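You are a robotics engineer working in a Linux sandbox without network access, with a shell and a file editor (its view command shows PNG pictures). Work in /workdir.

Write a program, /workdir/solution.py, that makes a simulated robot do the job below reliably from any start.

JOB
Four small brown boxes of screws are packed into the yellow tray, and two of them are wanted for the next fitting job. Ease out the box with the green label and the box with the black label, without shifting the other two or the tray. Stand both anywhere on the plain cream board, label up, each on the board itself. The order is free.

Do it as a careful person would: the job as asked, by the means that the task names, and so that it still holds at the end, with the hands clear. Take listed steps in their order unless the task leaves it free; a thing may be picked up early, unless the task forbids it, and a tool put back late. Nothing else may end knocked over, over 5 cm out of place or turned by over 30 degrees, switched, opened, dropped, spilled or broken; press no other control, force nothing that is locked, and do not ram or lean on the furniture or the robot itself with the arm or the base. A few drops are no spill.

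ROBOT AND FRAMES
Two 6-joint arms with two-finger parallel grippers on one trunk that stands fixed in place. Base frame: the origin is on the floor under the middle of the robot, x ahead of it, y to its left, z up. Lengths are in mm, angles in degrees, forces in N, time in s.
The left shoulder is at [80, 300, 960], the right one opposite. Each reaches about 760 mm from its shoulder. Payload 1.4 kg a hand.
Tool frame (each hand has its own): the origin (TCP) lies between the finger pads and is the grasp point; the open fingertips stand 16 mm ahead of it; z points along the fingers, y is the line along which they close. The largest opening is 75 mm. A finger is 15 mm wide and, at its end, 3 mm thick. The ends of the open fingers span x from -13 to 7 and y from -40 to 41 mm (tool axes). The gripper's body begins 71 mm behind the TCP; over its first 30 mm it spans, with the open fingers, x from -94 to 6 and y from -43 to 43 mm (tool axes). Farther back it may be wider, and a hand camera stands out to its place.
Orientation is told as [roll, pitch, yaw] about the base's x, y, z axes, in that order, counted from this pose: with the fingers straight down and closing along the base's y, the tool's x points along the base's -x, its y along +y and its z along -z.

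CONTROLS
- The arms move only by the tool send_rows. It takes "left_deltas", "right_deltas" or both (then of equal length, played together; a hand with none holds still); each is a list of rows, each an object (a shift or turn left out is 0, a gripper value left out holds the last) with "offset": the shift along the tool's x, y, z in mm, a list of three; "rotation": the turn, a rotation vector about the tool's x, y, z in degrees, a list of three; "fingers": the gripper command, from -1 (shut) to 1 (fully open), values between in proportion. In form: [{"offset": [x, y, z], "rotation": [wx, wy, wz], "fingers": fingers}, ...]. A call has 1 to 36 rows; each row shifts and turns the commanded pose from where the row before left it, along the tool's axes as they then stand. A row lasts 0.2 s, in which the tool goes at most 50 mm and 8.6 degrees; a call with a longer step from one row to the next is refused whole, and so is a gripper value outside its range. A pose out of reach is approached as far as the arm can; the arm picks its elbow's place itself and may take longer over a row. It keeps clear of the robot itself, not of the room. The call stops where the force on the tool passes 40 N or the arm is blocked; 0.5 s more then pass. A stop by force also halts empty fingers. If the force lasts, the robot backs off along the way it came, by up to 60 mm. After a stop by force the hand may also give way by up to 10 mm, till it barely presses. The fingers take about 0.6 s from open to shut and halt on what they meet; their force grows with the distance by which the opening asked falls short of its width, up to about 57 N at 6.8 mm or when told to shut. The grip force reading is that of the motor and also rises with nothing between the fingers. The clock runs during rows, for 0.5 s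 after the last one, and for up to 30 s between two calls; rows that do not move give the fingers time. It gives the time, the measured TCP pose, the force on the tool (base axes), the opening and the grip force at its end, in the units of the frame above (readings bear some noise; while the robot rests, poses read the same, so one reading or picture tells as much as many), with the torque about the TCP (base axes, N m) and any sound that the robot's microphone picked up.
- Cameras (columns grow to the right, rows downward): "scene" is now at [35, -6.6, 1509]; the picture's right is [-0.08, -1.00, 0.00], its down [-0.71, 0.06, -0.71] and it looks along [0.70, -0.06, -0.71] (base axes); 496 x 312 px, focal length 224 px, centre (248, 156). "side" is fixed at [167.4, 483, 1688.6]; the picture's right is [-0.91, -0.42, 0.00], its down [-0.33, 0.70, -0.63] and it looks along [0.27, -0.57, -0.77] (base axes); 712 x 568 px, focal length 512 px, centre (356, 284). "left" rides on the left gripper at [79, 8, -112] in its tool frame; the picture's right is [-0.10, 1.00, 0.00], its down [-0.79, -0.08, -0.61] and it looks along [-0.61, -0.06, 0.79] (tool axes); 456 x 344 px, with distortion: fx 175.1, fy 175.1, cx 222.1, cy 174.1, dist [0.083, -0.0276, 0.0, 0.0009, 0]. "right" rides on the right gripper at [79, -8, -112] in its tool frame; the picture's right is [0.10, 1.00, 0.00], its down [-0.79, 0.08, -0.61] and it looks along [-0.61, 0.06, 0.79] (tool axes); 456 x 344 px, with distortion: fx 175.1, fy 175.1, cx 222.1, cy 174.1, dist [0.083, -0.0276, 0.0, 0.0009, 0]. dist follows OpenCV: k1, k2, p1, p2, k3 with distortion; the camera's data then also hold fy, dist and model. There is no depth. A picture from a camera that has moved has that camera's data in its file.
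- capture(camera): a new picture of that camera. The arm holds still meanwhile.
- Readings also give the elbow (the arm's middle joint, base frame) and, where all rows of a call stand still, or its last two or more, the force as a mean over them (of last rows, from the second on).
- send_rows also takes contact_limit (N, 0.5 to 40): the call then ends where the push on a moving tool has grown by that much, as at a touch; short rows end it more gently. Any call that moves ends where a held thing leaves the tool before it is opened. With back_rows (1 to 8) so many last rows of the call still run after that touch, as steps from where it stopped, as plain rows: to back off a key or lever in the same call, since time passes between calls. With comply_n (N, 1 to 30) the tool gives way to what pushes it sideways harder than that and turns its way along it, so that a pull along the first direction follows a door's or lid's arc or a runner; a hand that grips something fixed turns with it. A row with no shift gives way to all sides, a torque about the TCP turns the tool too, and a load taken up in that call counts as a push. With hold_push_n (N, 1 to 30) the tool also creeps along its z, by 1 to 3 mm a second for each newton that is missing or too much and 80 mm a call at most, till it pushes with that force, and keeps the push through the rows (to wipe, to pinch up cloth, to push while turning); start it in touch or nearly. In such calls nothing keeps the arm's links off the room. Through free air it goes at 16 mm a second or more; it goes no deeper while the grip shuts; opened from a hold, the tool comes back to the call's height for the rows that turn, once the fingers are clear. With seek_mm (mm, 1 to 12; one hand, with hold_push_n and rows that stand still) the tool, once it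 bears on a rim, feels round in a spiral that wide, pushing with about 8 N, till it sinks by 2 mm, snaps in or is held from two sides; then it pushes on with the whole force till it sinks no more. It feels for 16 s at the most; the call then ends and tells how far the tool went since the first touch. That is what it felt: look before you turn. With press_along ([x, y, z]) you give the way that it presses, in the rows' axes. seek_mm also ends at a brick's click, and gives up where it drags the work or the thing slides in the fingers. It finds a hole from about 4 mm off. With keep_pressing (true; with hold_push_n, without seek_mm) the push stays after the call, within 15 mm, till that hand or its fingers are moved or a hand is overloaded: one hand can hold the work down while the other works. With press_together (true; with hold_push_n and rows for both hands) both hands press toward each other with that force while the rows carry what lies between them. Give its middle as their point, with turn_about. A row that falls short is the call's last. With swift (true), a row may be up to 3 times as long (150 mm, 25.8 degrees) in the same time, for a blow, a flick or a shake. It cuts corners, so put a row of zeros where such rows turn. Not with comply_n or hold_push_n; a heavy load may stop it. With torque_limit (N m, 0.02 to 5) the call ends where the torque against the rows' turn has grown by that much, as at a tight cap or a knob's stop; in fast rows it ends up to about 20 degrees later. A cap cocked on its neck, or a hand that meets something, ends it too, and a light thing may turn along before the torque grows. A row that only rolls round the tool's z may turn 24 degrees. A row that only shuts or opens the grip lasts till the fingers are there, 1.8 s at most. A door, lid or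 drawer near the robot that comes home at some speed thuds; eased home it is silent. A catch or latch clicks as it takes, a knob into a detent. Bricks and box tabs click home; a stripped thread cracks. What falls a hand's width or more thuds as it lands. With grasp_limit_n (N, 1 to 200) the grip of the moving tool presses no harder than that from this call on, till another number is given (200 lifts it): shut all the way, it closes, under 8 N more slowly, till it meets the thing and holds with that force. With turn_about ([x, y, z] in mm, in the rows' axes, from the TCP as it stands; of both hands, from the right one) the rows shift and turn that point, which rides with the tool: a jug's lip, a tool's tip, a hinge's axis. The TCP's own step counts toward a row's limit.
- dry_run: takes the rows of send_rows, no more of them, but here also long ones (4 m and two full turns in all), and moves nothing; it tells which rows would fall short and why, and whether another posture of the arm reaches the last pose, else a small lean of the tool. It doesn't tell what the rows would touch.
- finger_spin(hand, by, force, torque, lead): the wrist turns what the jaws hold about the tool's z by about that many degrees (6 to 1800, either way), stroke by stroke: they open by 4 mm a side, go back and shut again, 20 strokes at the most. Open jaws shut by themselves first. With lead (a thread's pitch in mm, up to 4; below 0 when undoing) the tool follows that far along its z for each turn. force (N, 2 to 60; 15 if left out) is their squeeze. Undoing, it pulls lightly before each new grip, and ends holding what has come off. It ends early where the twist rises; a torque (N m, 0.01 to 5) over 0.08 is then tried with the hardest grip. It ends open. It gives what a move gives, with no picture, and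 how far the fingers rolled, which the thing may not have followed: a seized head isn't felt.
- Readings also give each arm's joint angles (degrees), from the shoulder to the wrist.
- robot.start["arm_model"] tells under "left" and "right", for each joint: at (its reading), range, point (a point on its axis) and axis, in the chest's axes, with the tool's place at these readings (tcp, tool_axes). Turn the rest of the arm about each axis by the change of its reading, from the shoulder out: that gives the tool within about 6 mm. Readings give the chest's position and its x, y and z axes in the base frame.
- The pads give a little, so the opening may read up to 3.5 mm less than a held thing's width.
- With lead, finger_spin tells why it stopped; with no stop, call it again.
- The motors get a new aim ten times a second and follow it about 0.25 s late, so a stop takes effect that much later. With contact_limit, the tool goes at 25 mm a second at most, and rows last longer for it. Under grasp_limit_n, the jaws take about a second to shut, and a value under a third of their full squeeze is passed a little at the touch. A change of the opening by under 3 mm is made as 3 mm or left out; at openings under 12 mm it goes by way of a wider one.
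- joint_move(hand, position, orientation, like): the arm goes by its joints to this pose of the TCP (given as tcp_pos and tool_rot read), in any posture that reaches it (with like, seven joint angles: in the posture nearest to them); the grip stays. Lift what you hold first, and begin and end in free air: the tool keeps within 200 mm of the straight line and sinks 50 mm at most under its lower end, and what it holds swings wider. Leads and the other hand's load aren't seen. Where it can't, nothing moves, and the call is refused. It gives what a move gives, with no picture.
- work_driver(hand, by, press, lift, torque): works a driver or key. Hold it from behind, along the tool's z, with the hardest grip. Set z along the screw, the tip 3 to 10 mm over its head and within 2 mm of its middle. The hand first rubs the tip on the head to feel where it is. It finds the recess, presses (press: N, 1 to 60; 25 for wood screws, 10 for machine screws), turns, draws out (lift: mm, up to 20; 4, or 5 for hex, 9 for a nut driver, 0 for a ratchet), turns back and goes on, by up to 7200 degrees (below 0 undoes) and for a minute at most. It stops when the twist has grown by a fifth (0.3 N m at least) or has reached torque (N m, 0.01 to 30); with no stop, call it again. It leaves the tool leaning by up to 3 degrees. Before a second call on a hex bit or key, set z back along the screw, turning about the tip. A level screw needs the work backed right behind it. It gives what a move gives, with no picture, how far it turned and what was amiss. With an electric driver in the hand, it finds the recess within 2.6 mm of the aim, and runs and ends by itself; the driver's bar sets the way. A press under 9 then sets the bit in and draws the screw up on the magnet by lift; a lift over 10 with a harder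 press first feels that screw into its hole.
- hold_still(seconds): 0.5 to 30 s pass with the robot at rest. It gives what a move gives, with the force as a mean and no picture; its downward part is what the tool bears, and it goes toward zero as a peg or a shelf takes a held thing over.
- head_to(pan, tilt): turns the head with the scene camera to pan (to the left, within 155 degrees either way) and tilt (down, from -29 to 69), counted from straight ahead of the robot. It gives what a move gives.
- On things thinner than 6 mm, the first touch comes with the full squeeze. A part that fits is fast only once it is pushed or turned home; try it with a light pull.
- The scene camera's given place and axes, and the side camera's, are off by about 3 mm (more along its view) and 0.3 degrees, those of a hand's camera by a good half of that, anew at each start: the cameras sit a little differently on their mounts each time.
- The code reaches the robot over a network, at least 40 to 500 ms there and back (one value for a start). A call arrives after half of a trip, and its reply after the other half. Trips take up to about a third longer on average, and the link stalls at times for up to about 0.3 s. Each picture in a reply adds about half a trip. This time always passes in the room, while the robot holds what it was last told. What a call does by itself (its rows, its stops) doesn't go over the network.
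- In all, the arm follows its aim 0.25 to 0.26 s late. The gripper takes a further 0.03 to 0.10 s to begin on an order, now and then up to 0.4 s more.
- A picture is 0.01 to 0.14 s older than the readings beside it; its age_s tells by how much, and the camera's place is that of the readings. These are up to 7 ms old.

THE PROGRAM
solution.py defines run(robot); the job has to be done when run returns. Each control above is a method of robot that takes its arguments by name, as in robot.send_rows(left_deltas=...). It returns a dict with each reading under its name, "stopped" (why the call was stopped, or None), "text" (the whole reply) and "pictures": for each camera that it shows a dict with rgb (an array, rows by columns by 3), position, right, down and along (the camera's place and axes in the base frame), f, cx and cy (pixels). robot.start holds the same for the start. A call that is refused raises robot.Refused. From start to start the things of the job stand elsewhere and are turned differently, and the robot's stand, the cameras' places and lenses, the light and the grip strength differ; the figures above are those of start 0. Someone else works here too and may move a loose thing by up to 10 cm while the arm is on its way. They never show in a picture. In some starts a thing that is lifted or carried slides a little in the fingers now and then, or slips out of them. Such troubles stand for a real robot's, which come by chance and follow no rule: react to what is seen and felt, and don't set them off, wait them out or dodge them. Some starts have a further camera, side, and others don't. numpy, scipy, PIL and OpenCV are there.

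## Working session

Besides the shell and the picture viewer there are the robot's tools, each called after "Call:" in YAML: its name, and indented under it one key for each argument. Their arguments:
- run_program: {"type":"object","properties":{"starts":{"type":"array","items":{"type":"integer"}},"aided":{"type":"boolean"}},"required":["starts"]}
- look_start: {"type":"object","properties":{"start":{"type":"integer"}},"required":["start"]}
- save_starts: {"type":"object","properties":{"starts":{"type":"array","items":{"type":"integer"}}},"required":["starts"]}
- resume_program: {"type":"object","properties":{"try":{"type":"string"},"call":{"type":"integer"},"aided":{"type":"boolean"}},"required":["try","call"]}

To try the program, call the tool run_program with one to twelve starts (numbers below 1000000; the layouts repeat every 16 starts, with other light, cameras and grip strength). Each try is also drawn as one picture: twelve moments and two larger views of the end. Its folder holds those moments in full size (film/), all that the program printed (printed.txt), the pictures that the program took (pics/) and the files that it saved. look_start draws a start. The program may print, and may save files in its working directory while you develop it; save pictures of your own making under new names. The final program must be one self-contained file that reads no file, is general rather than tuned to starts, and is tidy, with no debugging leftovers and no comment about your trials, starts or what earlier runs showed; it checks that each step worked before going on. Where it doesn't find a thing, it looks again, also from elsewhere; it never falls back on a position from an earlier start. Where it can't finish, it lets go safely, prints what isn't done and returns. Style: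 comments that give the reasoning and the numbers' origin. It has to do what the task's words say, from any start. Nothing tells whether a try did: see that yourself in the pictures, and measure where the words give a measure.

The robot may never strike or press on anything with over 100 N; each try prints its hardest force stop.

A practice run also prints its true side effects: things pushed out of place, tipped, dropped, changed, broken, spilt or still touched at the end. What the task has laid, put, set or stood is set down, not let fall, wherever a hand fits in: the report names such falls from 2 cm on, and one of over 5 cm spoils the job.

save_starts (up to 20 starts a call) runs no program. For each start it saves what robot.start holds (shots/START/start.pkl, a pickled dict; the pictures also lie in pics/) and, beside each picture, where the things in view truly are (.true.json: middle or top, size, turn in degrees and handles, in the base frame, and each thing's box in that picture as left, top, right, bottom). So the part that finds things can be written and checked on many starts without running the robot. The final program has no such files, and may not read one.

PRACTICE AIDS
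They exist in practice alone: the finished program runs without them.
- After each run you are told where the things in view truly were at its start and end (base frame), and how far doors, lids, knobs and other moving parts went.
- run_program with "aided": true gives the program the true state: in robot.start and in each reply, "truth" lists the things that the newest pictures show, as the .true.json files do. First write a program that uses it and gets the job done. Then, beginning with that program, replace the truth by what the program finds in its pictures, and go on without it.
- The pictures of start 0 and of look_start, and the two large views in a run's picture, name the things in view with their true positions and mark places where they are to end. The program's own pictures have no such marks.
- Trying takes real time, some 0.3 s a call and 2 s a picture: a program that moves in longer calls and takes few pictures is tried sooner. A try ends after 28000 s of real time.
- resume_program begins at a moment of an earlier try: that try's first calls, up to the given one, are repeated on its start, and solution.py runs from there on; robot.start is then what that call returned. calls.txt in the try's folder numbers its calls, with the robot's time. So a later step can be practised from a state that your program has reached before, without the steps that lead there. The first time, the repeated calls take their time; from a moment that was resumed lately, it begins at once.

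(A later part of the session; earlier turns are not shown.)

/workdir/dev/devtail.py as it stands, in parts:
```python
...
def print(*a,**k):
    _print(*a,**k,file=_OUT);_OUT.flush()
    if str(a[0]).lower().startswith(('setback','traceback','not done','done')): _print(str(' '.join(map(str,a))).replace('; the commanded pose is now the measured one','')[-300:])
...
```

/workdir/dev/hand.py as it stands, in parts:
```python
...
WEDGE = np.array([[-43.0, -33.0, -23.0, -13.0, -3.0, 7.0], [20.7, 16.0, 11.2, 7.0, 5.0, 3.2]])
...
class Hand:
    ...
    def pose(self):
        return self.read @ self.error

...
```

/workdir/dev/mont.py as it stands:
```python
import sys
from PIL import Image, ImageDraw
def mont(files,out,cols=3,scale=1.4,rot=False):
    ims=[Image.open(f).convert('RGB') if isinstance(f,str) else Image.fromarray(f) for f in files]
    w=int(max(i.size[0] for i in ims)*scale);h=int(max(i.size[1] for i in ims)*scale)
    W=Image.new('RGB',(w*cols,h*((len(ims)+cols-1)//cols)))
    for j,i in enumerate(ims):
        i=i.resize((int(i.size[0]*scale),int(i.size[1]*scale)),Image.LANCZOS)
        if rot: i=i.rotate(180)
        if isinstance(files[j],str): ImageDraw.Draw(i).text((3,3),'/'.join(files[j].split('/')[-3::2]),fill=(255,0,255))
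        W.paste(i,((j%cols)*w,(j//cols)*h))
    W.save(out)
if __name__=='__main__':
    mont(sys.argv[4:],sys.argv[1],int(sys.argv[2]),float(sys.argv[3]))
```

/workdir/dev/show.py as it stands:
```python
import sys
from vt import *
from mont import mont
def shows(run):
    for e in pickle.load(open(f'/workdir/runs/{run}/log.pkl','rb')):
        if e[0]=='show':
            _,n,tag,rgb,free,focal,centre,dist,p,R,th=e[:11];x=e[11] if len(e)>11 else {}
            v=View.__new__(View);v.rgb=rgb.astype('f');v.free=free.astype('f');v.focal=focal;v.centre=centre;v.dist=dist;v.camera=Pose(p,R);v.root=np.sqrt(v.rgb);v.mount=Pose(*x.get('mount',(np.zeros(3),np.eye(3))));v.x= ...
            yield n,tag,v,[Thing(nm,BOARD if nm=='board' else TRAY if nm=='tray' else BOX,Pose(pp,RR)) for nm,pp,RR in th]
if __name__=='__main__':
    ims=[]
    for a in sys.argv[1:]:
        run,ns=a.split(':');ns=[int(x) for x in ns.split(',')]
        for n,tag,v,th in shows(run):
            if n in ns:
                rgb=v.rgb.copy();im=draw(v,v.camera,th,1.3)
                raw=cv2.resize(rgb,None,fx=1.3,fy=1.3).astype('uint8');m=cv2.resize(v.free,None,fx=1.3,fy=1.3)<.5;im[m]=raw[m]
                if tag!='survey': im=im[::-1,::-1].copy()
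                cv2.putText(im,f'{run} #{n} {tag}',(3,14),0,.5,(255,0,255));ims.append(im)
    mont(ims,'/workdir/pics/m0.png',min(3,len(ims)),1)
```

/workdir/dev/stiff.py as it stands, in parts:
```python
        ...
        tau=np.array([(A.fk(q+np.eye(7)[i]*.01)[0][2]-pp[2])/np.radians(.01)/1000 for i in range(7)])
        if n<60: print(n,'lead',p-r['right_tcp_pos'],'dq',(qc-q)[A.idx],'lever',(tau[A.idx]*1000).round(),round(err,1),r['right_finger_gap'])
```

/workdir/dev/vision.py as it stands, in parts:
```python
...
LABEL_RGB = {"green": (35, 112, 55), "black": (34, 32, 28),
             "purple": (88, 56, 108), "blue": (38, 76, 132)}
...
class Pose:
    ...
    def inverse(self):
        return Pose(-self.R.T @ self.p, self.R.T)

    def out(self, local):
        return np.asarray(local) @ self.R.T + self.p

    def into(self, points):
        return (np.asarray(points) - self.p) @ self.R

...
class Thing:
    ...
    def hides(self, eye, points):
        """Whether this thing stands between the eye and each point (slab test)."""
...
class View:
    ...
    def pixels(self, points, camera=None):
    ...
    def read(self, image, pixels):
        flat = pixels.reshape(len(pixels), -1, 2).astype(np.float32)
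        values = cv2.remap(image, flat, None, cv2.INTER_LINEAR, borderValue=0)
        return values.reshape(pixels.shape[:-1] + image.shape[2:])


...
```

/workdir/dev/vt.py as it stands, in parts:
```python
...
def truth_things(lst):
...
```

```bash
cd /workdir/dev; grep -v "slab\|lift miss" ../runs/010_start18/dev.txt | cut -c1-200 | sed 's/; the commanded.*//' | head -120
```

```text
   TRUTH green [480.0, -173.0, 930.0] -180 0
   TRUTH board [419.0, 167.0, 909.0] 0 0
   TRUTH black [480.0, -247.0, 930.0] -180 0
   TRUTH blue [480.0, -321.0, 930.0] -180 0
   TRUTH tray [480.0, -210.0, 917.0] 90 0
   TRUTH purple [480.0, -99.0, 930.0] -180 0
[1] t=2.4 l 8 rows [249.4, 471.3, 1041.5] [0.4, -14.9, 35.0] F [-0.4, -2.2, -1.6] gap 0.0 40.6 
 #1 survey  tray:0.90/35[ 484. -209.  918.]-0 board:1.00/35[424. 172. 909.]1 green:0.97/20[ 486. -169.  930.]0 blue:1.00/16[ 487. -318.  930.]-1 purple:0.96/22[485. -94. 930.]0 black:0.85/17[ 486. -24
  plan green (46, 20, 14, 24)
[4] t=14.8 r 12 rows [426.4, -169.4, 1037.6] [0.1, -27.0, 0.0] F [-1.0, -2.2, -1.4] gap 0.0 37.9 
CAL [ 0.  -0.2 -0.5] 0.37 0.5
  register ['black', 'green', 'purple', 'blue'] [ 2.8 -3.9  1.8  0.8  0.2  0.6] 2.4
 #2 look err [ 3.7  0.6 -5.6] [-1.7  1.3 -1.8] step [ 5.3  4.5 -2.7 -1.3  1.2 -1. ] tray:0.85/58 board:1.00/25 green:0.84/24 blue:0.73/37 purple:0.91/35 black:0.75/36
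[6] t=18.4 r 7 rows [474.9, -169.1, 996.8] [1.5, -46.8, 1.0] F [2.2, 1.0, 0.8] gap 64.6 0.0 
 #3 look err [ 5.7  3.3 -8.4] [-1.4  1.9 -1.5] step [ 0.4  2.4 -4.4 -0.4  0.6  0.8] tray:1.00/2 board:1.00/5 green:0.83/43 blue:0.51/29 purple:0.84/50 black:0.73/51
  miss 36 [ 0.   1.9 -5.1] [-0.3  1.1  0.4] 64.9
[8] t=20.6 r 2 rows [474.1, -171.5, 988.9] [1.7, -47.8, 0.1] F [4.7, 2.8, 2.1] gap 64.6 0.0 
 #4 look err [ 7.6  1.8 -9.9] [-0.7  3.6 -1.4] step [ 1.7 -1.4 -1.6  0.7  1.6  0.1] board:1.00/5 green:0.89/41 blue:0.90/35 purple:0.97/46 black:0.84/55
  miss 23 [ 0.7 -1.4 -1.6] [ 0.5  1.8 -0.4] 64.9
[10] t=22.9 r 3 rows [472.6, -169.5, 975.0] [1.1, -49.2, 1.0] F [2.8, 0.6, 1.4] gap 64.6 0.1 
 #5 look err [ 8.4 -0.3 -9.8] [-0.7  3.7 -1.8] step [ 0.5 -2.1 -0.1 -0.   0.1 -0.4] tray:1.00/2 board:1.00/2 green:0.97/37 blue:0.88/24 purple:0.95/43 black:0.93/47
  miss 8 [-0.3 -1.9 -0.6] [ 0.1  0.5 -0.2] 64.8
[12] t=25.2 r 3 rows [471.3, -168.3, 959.7] [0.8, -49.5, 1.2] F [1.6, -0.8, 2.4] gap 64.6 0.0 
 #6 look err [ 8.8 -0.6 -9.6] [-0.7  2.6 -1.5] step [ 0.4 -0.3  0.2 -0.  -1.1  0.3] tray:1.00/10 board:0.00/2 green:0.98/33 blue:1.00/14 purple:0.87/29 black:0.90/34
  miss None [-1.5 -0.4 -0.7] [-0.1 -0.9  0.1] 64.8
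[14] t=27.6 r 2 rows [471.5, -167.9, 958.8] [0.7, -49.7, 1.3] F [-1.3, -1.2, 1.0] gap 58.7 21.3 
   TRUTH green [480.0, -173.0, 931.0] -180 0
 #7 look err [ 8.9 -0.5 -9.6] [-0.7  2.5 -1.4] step [ 0.1  0.1 -0.   0.  -0.1  0.2] tray:1.00/10 green:0.98/31 blue:1.00/14 purple:0.84/29 black:0.84/35
  held [10.   0.7 17.3] [   0.4 -132.8   -0. ]
[16] t=30.9 r 5 rows [471.7, -168.2, 961.6] [0.6, -49.7, 1.4] F [-0.3, -0.4, -4.8] gap 58.7 21.0 
   TRUTH green [479.0, -173.0, 932.0] -180 0
[17] t=32.5 r 3 rows [474.5, -167.0, 972.4] [1.5, -51.3, 0.5] F [2.0, 0.4, -4.0] gap 58.7 21.3 
   TRUTH green [483.0, -172.0, 942.0] -180 1
[18] t=36.0 r 8 rows [478.6, -164.0, 1049.6] [3.6, -53.3, -1.0] F [1.4, 1.3, -1.2] gap 21.4 0.0 STOP stopped in row 7 (right hand): the held thing left the tool
   TRUTH green [483.0, -168.0, 930.0] -180 0
Setback: stopped in row 7 (right hand): the held thing left the tool
[19] t=37.8 r 2 rows [478.6, -163.8, 1049.3] [3.6, -53.3, -0.9] F [0.7, 0.6, 0.5] gap 65.0 0.1 
[20] t=40.3 r 8 rows [399.0, -164.6, 1119.1] [3.3, -53.1, -0.5] F [-1.7, -2.9, -6.2] gap 65.0 0.1 
[21] t=43.8 r 12 rows [245.6, -468.7, 1053.0] [0.9, -17.2, -34.5] F [-4.6, 3.3, -6.1] gap 4.0 0.0 
 #8 survey  tray:0.91/35[ 489. -209.  918.]-0 board:1.00/35[424. 172. 909.]1 green:1.00/18[ 489. -164.  930.]0 blue:1.00/16[ 487. -318.  930.]-1 purple:0.96/23[485. -95. 930.]-0 black:0.92/20[ 486. -2
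  plan green (46, 20, 14, 24)
[24] t=55.7 r 12 rows [425.8, -166.3, 1050.5] [1.4, -29.8, 0.2] F [-6.9, -2.8, -5.3] gap 0.0 31.7 
  register ['purple', 'green', 'black', 'blue'] [-5.6 -2.   0.2  0.  -0.5 -0.2] 2.4
 #9 look err [ 7.1 -0.4 -3.9] [-1.7  3.1 -1.7] step [-3.1  2.2  5.8 -0.5  1.  -0.8] tray:0.75/44 board:1.00/26 green:0.88/26 blue:0.83/38 purple:0.96/33 black:0.79/36
[26] t=59.2 r 6 rows [474.8, -164.9, 994.3] [1.2, -48.8, 1.8] F [2.4, 1.5, 1.8] gap 66.0 0.0 
 #10 look err [ 8.   1.8 -1.6] [-1.   3.  -1.1] step [-0.   1.9 -0.2  0.2  0.   1.1] tray:0.00/2 board:0.21/6 green:0.43/43 blue:0.34/19 purple:0.56/50 black:0.59/55
Setback: the green box is no longer where it was seen
[28] t=61.4 r 2 rows [474.7, -165.0, 994.3] [1.2, -48.8, 1.8] F [3.1, 1.5, 1.3] gap 66.0 0.0 
[29] t=64.0 r 8 rows [393.6, -167.4, 1063.9] [0.7, -48.4, 2.2] F [4.7, 1.4, 2.3] gap 66.0 0.0 
[30] t=67.2 r 11 rows [243.4, -469.0, 1045.4] [0.9, -17.5, -35.0] F [1.7, 1.0, 0.5] gap 12.4 0.0 
 #11 survey  tray:0.90/35[ 484. -208.  918.]-0 board:1.00/35[424. 172. 909.]1 green:1.00/18[ 489. -164.  930.]0 blue:1.00/16[ 487. -318.  930.]-1 purple:0.93/23[485. -95. 930.]-1 black:0.92/20[ 486. -
  plan green (46, 20, 14, 24)
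[33] t=79.6 r 12 rows [422.8, -167.5, 1040.9] [1.3, -30.1, 0.1] F [-5.6, -3.2, -5.3] gap 0.0 32.7 
  register ['purple', 'green', 'black'] [ 0.5 -4.5  0.8  0.3 -0.   0.4] 0.6
 #12 look err [ 7.8 -3.4 -4.2] [-1.1  3.7 -1.3] step [ 0.8 -0.5  0.8  0.1  0.6 -0.1] tray:0.82/51 board:1.00/26 green:0.92/24 blue:0.94/38 purple:0.97/32 black:0.83/36
[35] t=83.3 r 6 rows [473.5, -162.8, 994.5] [0.9, -49.5, 1.8] F [6.2, 3.0, 1.5] gap 66.0 0.0 
 #13 look err [ 7.9 -3.9 -2.8] [ 0.3  3.1 -1.7] step [-0.9 -0.7 -1.3  0.9 -0.6 -0.1] tray:0.00/2 board:0.71/5 green:0.37/43 blue:0.60/26 purple:0.56/50 black:0.61/55
Setback: the green box is no longer where it was seen
[37] t=85.3 r 2 rows [473.4, -162.9, 994.3] [0.9, -49.4, 1.8] F [4.6, 1.7, 1.0] gap 66.0 0.1 
[38] t=87.9 r 8 rows [393.7, -164.3, 1065.5] [1.0, -49.5, 1.7] F [1.8, -0.6, -1.9] gap 66.0 0.0 
[39] t=91.3 r 11 rows [246.3, -464.9, 1047.1] [0.3, -17.5, -33.5] F [-0.8, -0.5, 0.0] gap 4.6 0.0 
 #14 survey  tray:0.92/35[ 485. -207.  918.]-1 board:1.00/35[424. 172. 909.]1 green:1.00/18[ 489. -164.  930.]0 blue:1.00/16[ 487. -318.  930.]-1 purple:0.96/22[485. -95. 930.]-0 black:0.90/20[ 486. -
  plan green (46, 20, 14, 24)
[42] t=103.6 r 12 rows [423.5, -162.0, 1043.5] [0.3, -30.1, 1.5] F [-4.8, -2.2, -3.7] gap 0.0 25.7 
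  register ['green', 'black', 'purple'] [-0.3  0.6 -0.9  0.3  0.1 -0.7] 0.2
 #15 look err [ 8.  -3.2 -4.4] [-1.3  3.6 -1.4] step [ 1.6  0.2 -0.2 -0.4  0.5 -0.2] tray:0.76/47 board:1.00/26 green:0.96/25 blue:0.87/39 purple:1.00/33 black:0.85/37
[44] t=107.0 r 6 rows [474.4, -161.9, 995.0] [0.9, -49.0, 1.4] F [4.2, 3.0, 1.6] gap 65.8 0.0 
 #16 look err [10.1  0.4 -3.3] [-1.3  4.1 -1.8] step [ 1.   3.5 -1.6 -0.5  0.5 -0.1] tray:0.00/2 board:0.61/5 green:0.40/43 blue:0.38/20 purple:0.46/52 black:0.57/56
Setback: the green box is no longer where it was seen
[46] t=109.0 r 2 rows [474.5, -162.0, 994.9] [0.9, -49.1, 1.4] F [2.9, 1.9, 2.2] gap 65.8 0.1 
[47] t=111.6 r 8 rows [395.1, -162.4, 1065.9] [0.7, -48.9, 1.4] F [4.2, 3.1, 2.4] gap 65.8 0.1 
[48] t=115.1 r 12 rows [242.5, -465.7, 1047.2] [2.2, -18.6, -34.8] F [-0.1, 0.5, -0.7] gap 10.1 0.1 
 #17 survey  tray:0.94/35[ 488. -204.  918.]1 board:1.00/35[424. 172. 909.]1 green:1.00/18[ 489. -164.  930.]0 blue:1.00/16[ 487. -318.  930.]-1 purple:0.96/22[485. -95. 930.]0 black:0.90/20[ 486. -24
  plan green (46, 20, 14, 24)
[51] t=127.4 r 12 rows [421.4, -165.7, 1044.2] [2.2, -30.9, 0.3] F [-6.2, -3.0, -4.9] gap 0.0 29.9 
  register ['green', 'purple', 'black'] [-0.8 -2.9 -1.2  0.2  0.   0.4] 0.4
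 #18 look err [ 6.2 -1.9 -6.2] [-1.4  2.5 -1.4] step [-2.6  0.6 -1.4  0.4 -1.6  0.4] tray:0.83/51 board:1.00/27 green:0.96/25 blue:0.91/38 purple:0.86/33 black:0.89/36
[53] t=130.9 r 6 rows [475.9, -161.8, 996.4] [1.6, -48.1, 1.2] F [1.1, 1.6, 1.2] gap 66.2 0.0 
 #19 look err [ 8.2 -0.1 -9.6] [-0.6  3.4 -0.7] step [ 0.4  1.7 -5.5  0.3  0.9  1.1] tray:1.00/5 board:0.60/8 green:0.90/43 blue:0.85/19 purple:0.89/48 black:0.86/55
  miss 36 [-0.1  2.3 -6.7] [0.6 1.3 0.8] 66.0
[55] t=133.0 r 2 rows [475.6, -163.9, 1003.0] [0.4, -49.5, 1.4] F [4.0, 1.1, -0.9] gap 66.2 0.0 
 #20 look err [  9.3  -2.  -10.5] [-0.7  3.4 -1.1] step [ 0.8 -1.7 -1.1 -0.2  0.  -0.4] tray:1.00/2 board:1.00/5 green:0.85/43 blue:0.86/28 purple:0.91/51 black:0.83/54
  miss 36 [ 0.7 -1.2 -1.3] [-0.3 -0.  -0.4] 65.9
[57] t=135.3 r 3 rows [473.4, -163.1, 992.4] [0.6, -49.2, 1.6] F [-0.7, -0.8, 2.3] gap 66.2 0.0 
 #21 look err [ 9.3 -2.2 -9.6] [-0.8  3.2 -1.2] step [ 0.  -0.4  1.  -0.  -0.2 -0.1] tray:1.00/2 board:1.00/5 green:0.89/41 blue:0.95/28 purple:0.91/46 black:0.87/53
  miss 23 [-1.3 -0.8  2.2] [-0.3  0.  -0.3] 65.9
[59] t=137.6 r 3 rows [474.1, -163.0, 975.0] [1.0, -49.2, 1.4] F [0.3, -0.1, 2.5] gap 66.2 0.1 
 #22 look err [ 7.7 -1.1 -9.4] [-0.7  2.9 -1.1] step [-1.6  1.   0.1  0.1 -0.3  0.1] tray:1.00/4 board:1.00/2 green:0.87/37 blue:1.00/13 purple:0.86/41 black:0.88/53
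  miss 8 [-2.5  0.4 -0.2] [ 0.2 -0.3  0.2] 66.0
[61] t=139.7 r 2 rows [475.8, -164.8, 969.5] [0.4, -48.8, 1.6] F [0.1, 1.2, 1.7] gap 66.2 0.1 
 #23 look err [ 7.6 -0.3 -9.4] [-0.7  2.3 -1. ] step [-0.1  0.8  0.  -0.1 -0.6  0.1] tray:1.00/5 board:1.00/2 green:0.95/38 blue:1.00/10 purple:0.89/39 black:0.91/53
  miss None [-1.3 -0.7  0.1] [-0.3 -0.5 -0. ] 65.8
[63] t=142.3 r 2 rows [476.1, -164.9, 968.0] [0.4, -48.6, 1.6] F [-0.5, 0.7, 2.9] gap 58.6 26.6 
 #24 look err [ 7.3 -0.3 -9.4] [-0.7  2.4 -0.8] step [-0.2  0.1  0.1 -0.   0.1  0.2] tray:0.65/7 board:1.00/2 green:0.94/36 blue:0.90/10 purple:0.88/40 black:0.83/52
  held [16.7  2.  24. ] [   0.4 -133.8    0.3]
[65] t=146.2 r 5 rows [477.6, -163.8, 975.6] [0.4, -49.0, 1.7] F [1.5, 1.8, -3.2] gap 58.6 26.3 
   TRUTH green [484.0, -168.0, 936.0] -180 0
[66] t=148.9 r 9 rows [476.7, -163.5, 1048.2] [0.8, -48.6, 1.2] F [-2.9, -2.1, -5.8] gap 58.4 25.3 
   TRUTH green [483.0, -168.0, 1006.0] -179 0
 #25 held  green:0.86/31
  held [18.4  2.1 27.9] [   0.4 -133.8    0.3]
 #26 look err [  6.7  -1.  -11.4] [-0.7  2.2 -1. ] step [-0.6 -0.8 -2.   0.1 -0.2 -0.3] tray:0.69/16 board:0.92/12 blue:0.92/29 purple:0.73/36 black:0.93/43
  spot [408.  166.4 945.5] 53 reserve 50
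[68] t=154.0 r 17 rows [399.2, 154.2, 1014.7] [0.7, -48.2, 53.3] F [-4.3, -5.6, -3.1] gap 58.2 24.6 
   TRUTH green [408.0, 148.0, 965.0] -128 1
 #27 held  green:0.97/30
  held [22.   1.9 32.5] [   0.4 -133.8    0.3]
 #28 far err [ 16.4 -11.  -12.1] [-3.4  3.6  0.1] step [ 11.6 -15.6  -0.7  -1.2   2.8   1. ] board:1.00/26
  box miss [  7.5 -16.1  19.   -1.1   3.2   0.9] aside 18.8 tol 12 weigh 1.7
[70] t=157.2 r 4 rows [386.2, 168.0, 1011.7] [-1.9, -49.6, 54.4] F [5.1, 5.7, -1.0] gap 58.2 24.8 
   TRUTH green [397.0, 162.0, 961.0] -128 1
 #29 held  green:0.92/30
  held [21.9  2.  32.6] [   0.4 -133.8    0.3]
 #30 look err [ 14.9 -15.  -14. ] [-2.9  3.   0.1] step [-1.8 -3.8 -2.5  0.4 -0.7  0.2] board:1.00/26
  box miss [-3.9 -6.1 13.9 -0.7  0.3  0.2] aside 8.3 tol 12 weigh 3.2
[72] t=159.4 r 3 rows [388.3, 171.4, 996.6] [-2.1, -50.0, 54.2] F [-3.6, -4.5, -2.0] gap 58.2 24.2 
   TRUTH green [400.0, 165.0, 947.0] -129 2
 #31 held  green:0.97/30
  held [21.8  2.1 32. ] [   0.4 -133.8    0.3]
 #32 look err [ 14.7 -16.8 -12.8] [-2.9  3.   0.2] step [-0.3 -1.8  1.2  0.1 -0.   0.1] board:1.00/28
```

```bash
cd /workdir/dev; grep -v "slab\|lift miss" ../runs/010_start18/dev.txt | cut -c1-185 | sed 's/; the commanded.*//; s/ F \[[^]]*\]//' | sed -n '130,190p'
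```

```text
[78] t=169.1 r 8 rows [344.0, 106.8, 1064.0] [-1.4, -50.7, 53.8] gap 68.3 0.1 
[79] t=173.7 r 18 rows [270.6, -457.2, 1048.4] [-0.7, -19.0, -34.8] gap 0.0 42.5 
 #33 survey  tray:0.92/35[ 484. -208.  918.]-0 board:1.00/35[424. 172. 909.]1 green:1.00/26[404. 170. 946.]52 blue:1.00/16[ 487. -318.  930.]-1 purple:0.93/22[485. -94. 930.]0 black:0.9
  plan black (42, 25, 16, 26)
[82] t=184.6 r 10 rows [435.1, -221.3, 1050.1] [-1.0, -31.1, 1.4] gap 0.0 42.2 
  register ['black', 'blue', 'purple'] [-16.   13.    3.   -0.9  -0.5  -0.5] 2.1
 #34 look err [ 1.6 -4.1 -3.3] [-0.5  2.  -0.7] step [-5.6  4.7  2.8 -1.7 -1.6 -1.6] tray:1.00/37 board:0.96/16 blue:0.75/39 purple:0.89/39 black:0.80/30
[84] t=188.0 r 5 rows [479.9, -239.8, 996.7] [0.6, -43.8, 1.8] gap 66.4 0.1 
 #35 look err [-1.4 -2.9 -3. ] [-0.5  1.4 -1.4] step [-3.8  1.1 -0.  -0.2 -0.7 -0.7] tray:0.00/5 blue:0.63/52 purple:0.58/52 black:0.74/42
  miss 36 [-4.3  1.1 -0.6] [ 0.  -0.4 -0.2] 66.6
[86] t=190.3 r 3 rows [483.3, -241.1, 983.3] [0.4, -43.2, 2.2] gap 66.4 0.1 
 #36 look err [ 0.1 -3.4 -3.4] [-0.3  1.8 -1.2] step [ 1.6 -0.6 -0.4  0.2  0.4  0.2] tray:0.00/3 blue:0.69/55 purple:0.75/50 black:0.77/41
  miss 23 [ 1.1 -0.7 -0.6] [0.  0.6 0.5] 67.0
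[88] t=192.6 r 3 rows [486.1, -240.3, 982.5] [0.1, -45.4, 2.0] gap 66.4 0.1 
   TRUTH black [482.0, -248.0, 930.0] -178 0
 #37 look err [ 4.8 -1.4 -7.3] [-0.4  2.9 -1.1] step [ 4.6  2.  -3.9 -0.2  1.1  0.2] tray:0.50/3 blue:0.73/54 purple:0.93/48 black:0.84/45
  miss 8 [8.3 2.1 9.7] [-0.3 -0.5 -0.7] 66.7
[90] t=194.9 r 3 rows [477.4, -242.3, 983.9] [0.3, -44.7, 2.5] gap 66.2 0.0 
 #38 look err [ 5.5  0.  -9.2] [-0.   2.9 -0.5] step [ 0.8  1.4 -1.8  0.5 -0.   0.5] tray:1.00/1 blue:0.73/57 purple:0.90/50 black:0.76/41
  miss 23 [ 0.8  1.7 -5.8] [ 0.3  0.2 -0. ] 66.0
[92] t=197.0 r 2 rows [474.2, -245.2, 987.2] [-0.5, -44.2, 2.8] gap 66.4 0.0 
 #39 look err [ 5.  -0.1 -9.6] [ 0.1  3.1 -0.5] step [-0.5 -0.  -0.3  0.1  0.2  0.1] tray:0.37/4 blue:0.77/53 purple:0.85/50 black:0.88/39
  miss 23 [-3.3 -1.1 -3. ] [-0.1  0.9 -0.5] 66.0
[94] t=199.2 r 3 rows [478.3, -243.8, 982.7] [-0.4, -45.7, 3.2] gap 66.2 0.0 
   TRUTH black [483.0, -248.0, 930.0] -178 0
 #40 look err [ 4.8 -0.4 -8.5] [ 0.1  2.9 -0.7] step [-0.4 -0.4  0.9 -0.  -0.2 -0.3] tray:0.50/3 blue:0.74/57 purple:0.86/47 black:0.84/41
  miss 8 [ 0.7 -0.4  8.7] [-0.  -0.8 -0.9] 66.0
[96] t=201.3 r 2 rows [477.3, -243.2, 984.8] [-0.1, -44.0, 3.9] gap 66.4 0.0 
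 #41 look err [ 4.4 -0.2 -8.8] [ 0.   3.  -0.8] step [-0.2  0.1 -0.2  0.   0.  -0. ] tray:1.00/1 blue:0.71/55 purple:0.88/52 black:0.82/40
  miss 23 [-0.8  0.5 -4.3] [ 0.1  0.9 -0.3] 66.0
[98] t=203.4 r 2 rows [477.9, -243.6, 987.3] [-0.3, -44.4, 4.3] gap 66.4 0.2 
 #42 look err [ 4.9 -0.5 -9.4] [ 0.   3.3 -0.8] step [ 0.4 -0.4 -0.6 -0.   0.3 -0. ] tray:1.00/1 blue:0.75/55 purple:0.85/51 black:0.89/40
  miss 23 [-0.4 -0.2 -2.8] [ 0.   0.9 -0.2] 66.0
[100] t=205.9 r 3 rows [478.9, -243.3, 983.7] [-0.5, -46.1, 4.7] gap 66.4 0.1 
 #43 look err [ 5.4 -1.7 -9.3] [ 0.   3.3 -1. ] step [ 0.2 -1.2 -0.  -0.   0.  -0.2] tray:1.00/1 blue:0.80/56 purple:0.87/46 black:0.89/41
  miss 8 [ 0.8 -0.5  8.9] [ 0.  -1.  -0.2] 66.0
[102] t=207.9 r 2 rows [477.5, -242.6, 988.6] [-0.2, -45.4, 4.8] gap 66.4 0.0 
 #44 look err [ 5.1 -1.6 -9. ] [ 0.   3.1 -0.9] step [-0.1 -0.   0.4  0.  -0.2  0. ] tray:0.50/3 blue:0.80/53 purple:0.87/51 black:0.86/40
  miss 23 [-1.   0.2 -0.8] [ 0.2 -0.2  0.1] 66.0
[104] t=210.2 r 3 rows [480.0, -242.0, 982.5] [-0.7, -46.1, 5.0] gap 66.2 0.1 
   TRUTH black [484.0, -249.0, 930.0] -177 0
 #45 look err [ 5.  -2.8 -8.4] [ 0.1  3.2 -1.1] step [-0.2 -1.1  0.5 -0.   0.  -0.1] tray:1.00/1 blue:0.77/54 purple:0.88/47 black:0.82/41
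  miss 8 [ 1.4 -0.4  8.7] [-0.1 -0.9 -0.7] 66.0
[106] t=212.3 r 2 rows [477.9, -242.2, 984.2] [-0.3, -44.4, 5.4] gap 66.4 0.0 
 #46 look err [ 4.4 -1.5 -8.7] [ 0.1  3.3 -0.7] step [-0.5  1.3 -0.1  0.2  0.1  0.3] tray:1.00/1 blue:0.83/56 purple:0.91/52 black:0.84/40
  miss 23 [-1.4  1.3 -4.8] [0.1 0.9 0.4] 66.0
[108] t=214.4 r 2 rows [479.9, -241.9, 989.2] [-0.9, -45.1, 5.4] gap 66.4 0.0 
 #47 look err [ 4.6 -2.6 -9.6] [ 0.1  3.2 -0.9] step [ 0.1 -1.  -1.  -0.1 -0.1 -0.2] tray:0.50/3 blue:0.87/52 purple:0.87/52 black:0.86/41
  miss 23 [ 0.8 -0.9 -0.7] [-0.3  0.  -0.3] 66.0
[110] t=216.8 r 3 rows [482.0, -243.0, 982.6] [-1.0, -46.1, 5.2] gap 66.4 0.0 
   TRUTH black [486.0, -249.0, 930.0] -176 0
 #48 look err [ 4.3 -2.1 -8.6] [ 0.   3.2 -1.1] step [-0.5  0.4  0.9 -0.1 -0.  -0.1] tray:0.50/3 blue:0.76/53 purple:0.87/46 black:0.89/41
  miss 8 [ 1.5 -0.6  8.6] [-0.3 -1.  -1.2] 66.0
Setback: the fingers do not get round the black box
[112] t=218.8 r 2 rows [482.1, -243.0, 982.6] [-1.0, -46.2, 5.2] gap 66.4 0.1 
[113] t=221.4 r 8 rows [402.7, -248.7, 1053.7] [-1.4, -46.2, 5.7] gap 66.4 0.0 
[114] t=224.8 r 10 rows [250.1, -469.1, 1050.3] [-0.1, -17.8, -34.0] gap 10.7 0.2 
 #49 survey  tray:0.94/35[ 489. -208.  918.]-0 board:1.00/35[424. 172. 909.]1 green:1.00/26[404. 170. 946.]52 blue:1.00/16[ 487. -318.  930.]-1 purple:0.96/22[485. -94. 930.]-0 black:0.
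  plan black (42, 25, 16, 26)
[117] t=235.7 r 10 rows [432.8, -245.5, 1047.4] [-0.1, -30.1, 3.7] gap 0.0 17.9 
  register ['blue', 'black', 'purple'] [-4.8 -3.8  0.2 -0.4 -0.9 -0.6] 2.2
```

```bash
cd /workdir/dev; python3 show.py 010_start18:34,35,36,37,42,43; cat t11.py
```

```text
from show import *
exec(open('hand.py').read())
ims=[]
for run in sys.argv[1:]:
    L=pickle.load(open(f'/workdir/runs/{run}/log.pkl','rb'))
    class R: start=L[0][3]
    h=Hand(R,'right')
    pic=[e[3]['pictures']['right'] for e in L if e[0]=='call' and e[1]=='capture' and e[2]['camera']=='right'][0]
    v=View(pic);v.camera=h.nominal_mount
    S=7;x0,y0=185,125
    im=cv2.resize(v.rgb[y0:y0+85,x0:x0+70],None,fx=S,fy=S,interpolation=cv2.INTER_CUBIC);im=(255*(im.clip(0,255)/255)**.6).astype('uint8')
    z=np.arange(-40,16.1,4)
    for s in (-1,1):
        for p in v.pixels(np.stack([0*z+6,s*np.interp(z,*WEDGE),z],1)): cv2.circle(im,tuple(((p-(x0,y0)+.5)*S).astype(int)),2,(0,255,255),-1)
    ims.append(im[::-1,::-1].copy())
mont(ims,'/workdir/pics/m0.png',3,1)
```

View /workdir/pics/m0.png

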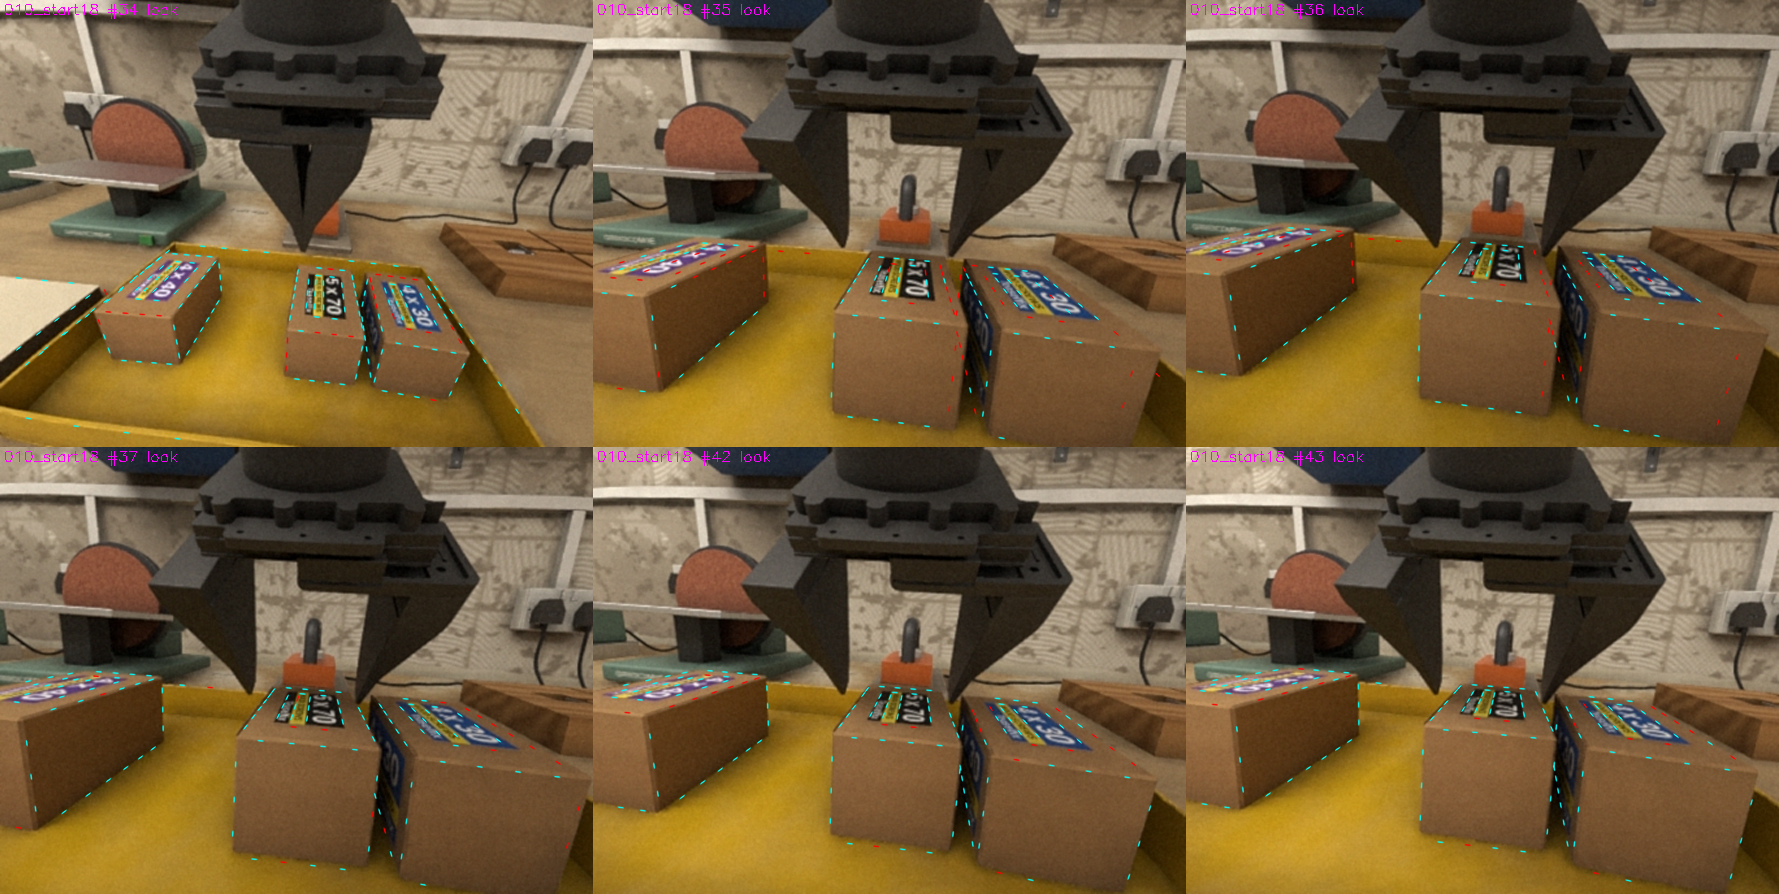

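```bash
cd /workdir/dev; cat > t15.py <<'E'
from show import *
exec(open('hand.py').read())
ims=[]
for a in sys.argv[1:]:
    run,ns=a.split(':');ns=[int(x) for x in ns.split(',')]
    L=pickle.load(open(f'/workdir/runs/{run}/log.pkl','rb'));gaps={};g=0
    for e in L:
        if e[0]=='call': g=e[3].get('right_finger_gap',g)
        else: gaps[e[1]]=g
    for n,tag,v,th in shows(run):
        if n not in ns: continue
        S=5;x0,y0=160,125
        im=cv2.resize(v.rgb[y0:y0+75,x0:x0+115],None,fx=S,fy=S,interpolation=cv2.INTER_CUBIC);im=(255*(im.clip(0,255)/255)**.6).astype('uint8')
        z=np.arange(-40,16.1,4);h=gaps[n]/2
        for s in (-1,1):
            for yy,c in ((np.interp(z,*WEDGE)+h,(0,255,255)),(0*z+h,(255,0,255))):
                for p in v.pixels(np.stack([0*z+6,s*yy,z],1),v.mount): cv2.circle(im,tuple(((p-(x0,y0)+.5)*S).astype(int)),2,c,-1)
        im=im[::-1,::-1].copy();cv2.putText(im,f'{run} #{n} gap {gaps[n]}',(3,14),0,.5,(255,255,0));ims.append(im)
mont(ims,'/workdir/pics/m0.png',3,1)
E
python3 t15.py 010_start18:2,3,43 010_start14:2,3,6 010_start17:2,3,5; grep CAL ../runs/010*/dev.txt
```

```text
../runs/010_start10/dev.txt:CAL [ 0.   0.2 -0.5] 0.48 0.49
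../runs/010_start11/dev.txt:CAL [ 0.   1.  -1.5] 0.37 0.5
../runs/010_start12/dev.txt:CAL [ 0.  -1.4 -0.5] 0.44 0.5
../runs/010_start13/dev.txt:CAL [ 0.  -0.2 -2. ] 0.45 0.5
../runs/010_start14/dev.txt:CAL [ 0.   0.4 -1.5] 0.39 0.49
../runs/010_start15/dev.txt:CAL [0.  1.  1.5] 0.39 0.5
../runs/010_start16/dev.txt:CAL [ 0.  2. -3.] 0.43 0.5
../runs/010_start17/dev.txt:CAL [ 0.   0.2 -2.5] 0.4 0.5
../runs/010_start18/dev.txt:CAL [ 0.  -0.2 -0.5] 0.37 0.5
../runs/010_start19/dev.txt:CAL [ 0.  -1.2 -5.5] 0.38 0.5
../runs/010_start20/dev.txt:CAL [ 0.  -1.  -0.5] 0.47 0.5
../runs/010_start21/dev.txt:CAL [ 0.  -1.2 -2. ] 0.46 0.5
```

View /workdir/pics/m0.png

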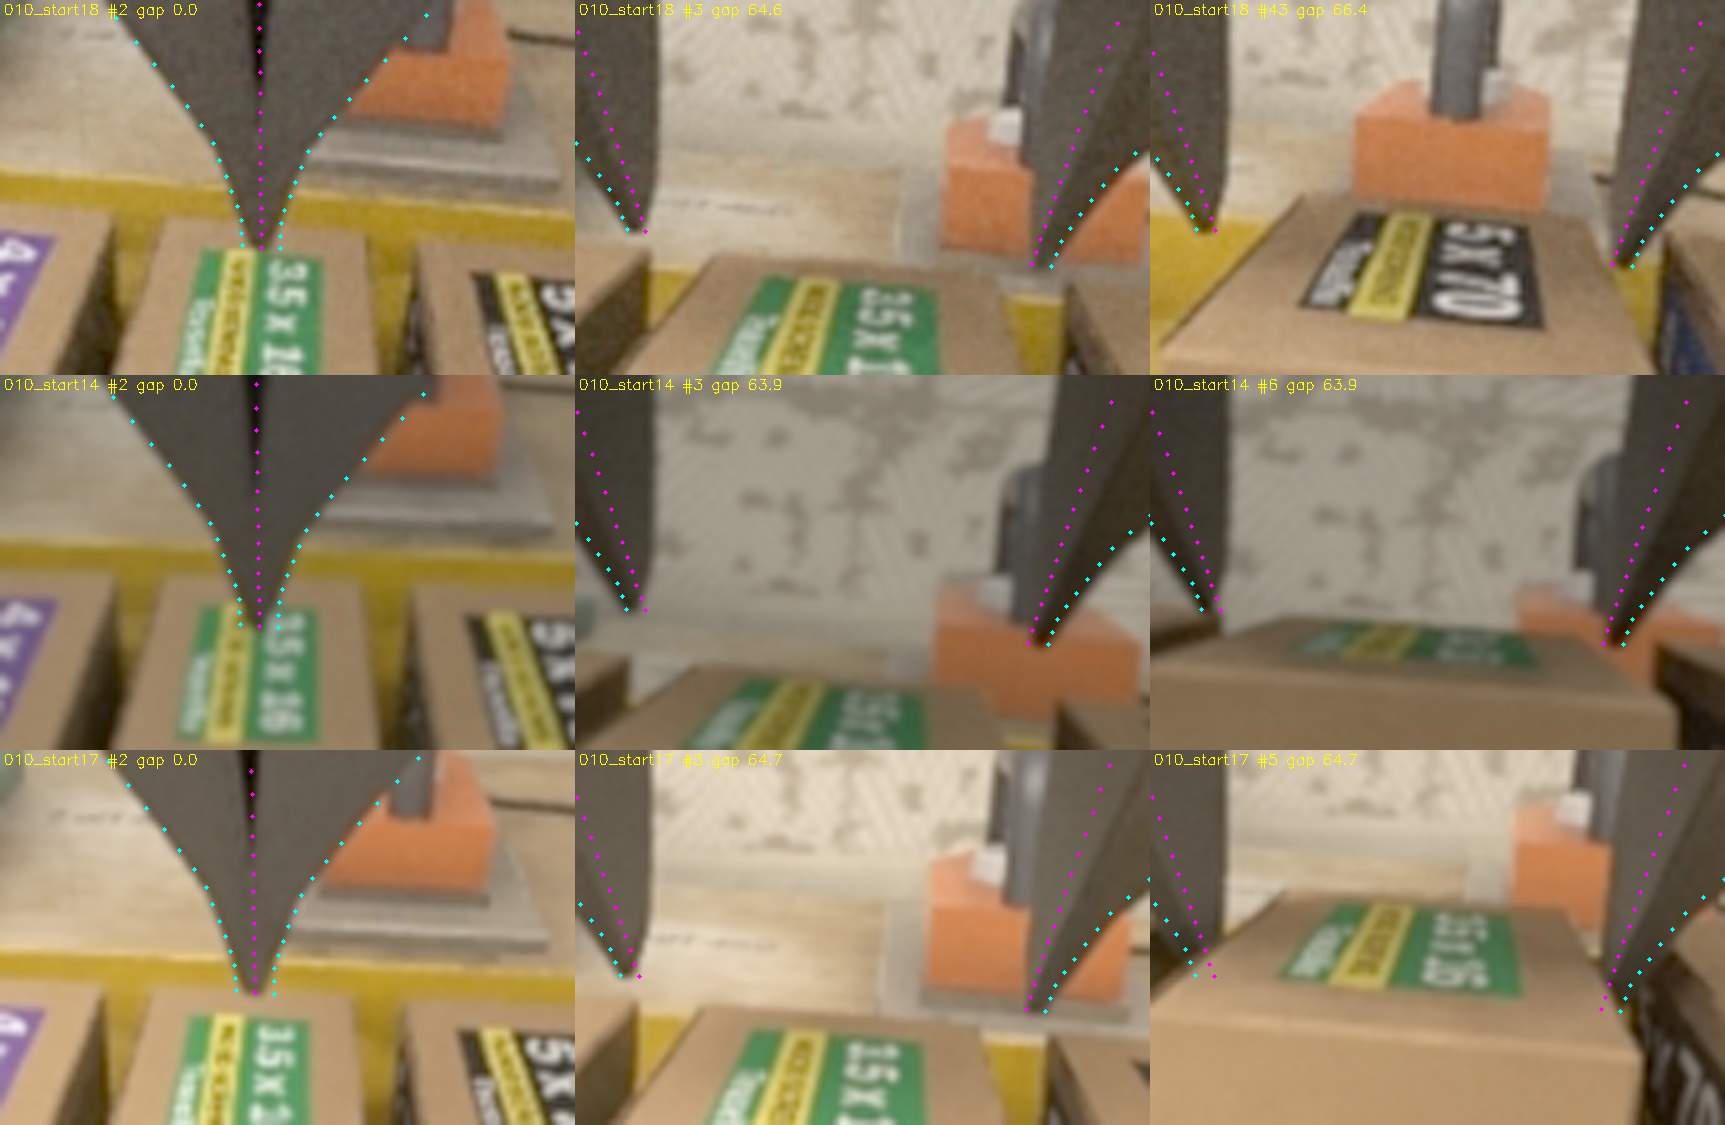

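```bash
cd /workdir/dev; cat > t16.py <<'E'
from show import *
exec(open('hand.py').read())
ims=[]
for a in sys.argv[1:]:
    run,ns,name=a.split(':');ns=[int(x) for x in ns.split(',')]
    L=pickle.load(open(f'/workdir/runs/{run}/log.pkl','rb'));gaps={};g=0
    for e in L:
        if e[0]=='call': g=e[3].get('right_finger_gap',g)
        else: gaps[e[1]]=g
    for n,tag,v,th in shows(run):
        if n not in ns: continue
        S=5;x0,y0=130,25
        im=cv2.resize(v.rgb[y0:y0+150,x0:x0+170],None,fx=S,fy=S,interpolation=cv2.INTER_CUBIC);im=(255*(im.clip(0,255)/255)**.8).astype('uint8')
        P=lambda p:tuple(((p-(x0,y0)+.5)*S).astype(int).tolist())
        tool=v.camera@v.mount.inverse();h=gaps[n]/2
        T=truth_things(v.x['truth'].values())
        for t in th:
            if t.name in LABEL_RGB:
                for a_,b_ in t.pieces:
                    m=t.pose.out((a_+b_)/2)
                    if not any(o.hides(v.camera.p,m[None])[0] for o in th): cv2.circle(im,P(v.pixels(m)),2,(0,255,255),-1)
            if t.name==name:
                tips=tool.out([(6,h,16),(6,-h,16)]);print(n,'tips in box',t.pose.into(tips)-(0,0,27.5),'yaw',round(t.pose.yaw,1),'truth',T[name].pose.yaw, {o.name:(o.pose.p-T[o.name].pose.p)[:2].round(1).tolist()+[round(o.pose.yaw-T[o.name].pose.yaw,1)] for o in th if o.name in LABEL_RGB and o.name!='green'})
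                for q in tips:
                    cv2.circle(im,P(v.pixels(q)),2,(255,0,255),-1);q[2]=t.top;cv2.circle(im,P(v.pixels(q)),2,(255,0,0),-1)
        im=im[::-1,::-1].copy();cv2.putText(im,f'{run} #{n} gap {gaps[n]}',(3,14),0,.5,(255,255,0));ims.append(im)
mont(ims,'/workdir/pics/m0.png',2,1)
E
python3 t16.py 010_start18:39,40,42,43:black
```

```text
39 tips in box [[ -1.4  32.5   3.9]
 [ -1.3 -33.    3.9]] yaw 2.4 truth 2.0 {'blue': [5.6, 2.0, np.float64(-1.9)], 'purple': [6.0, 5.7, np.float64(1.8)], 'black': [4.1, 3.6, np.float64(0.4)]}
40 tips in box [[  3.2  33.    0.8]
 [  2.8 -32.2   0.8]] yaw 3.0 truth 2.0 {'blue': [5.4, 1.9, np.float64(-2.2)], 'purple': [6.0, 5.9, np.float64(1.8)], 'black': [3.3, 3.5, np.float64(1.0)]}
42 tips in box [[  1.3  33.4   4.2]
 [  1.8 -32.    4. ]] yaw 3.6 truth 2.0 {'blue': [4.5, 2.3, np.float64(-1.8)], 'purple': [6.2, 5.7, np.float64(1.8)], 'black': [3.9, 3.3, np.float64(1.6)]}
43 tips in box [[  3.   33.1   1. ]
 [  3.5 -32.3   1. ]] yaw 3.7 truth 2.0 {'blue': [4.3, 2.3, np.float64(-1.8)], 'purple': [6.3, 5.7, np.float64(1.8)], 'black': [4.0, 3.3, np.float64(1.7)]}
```

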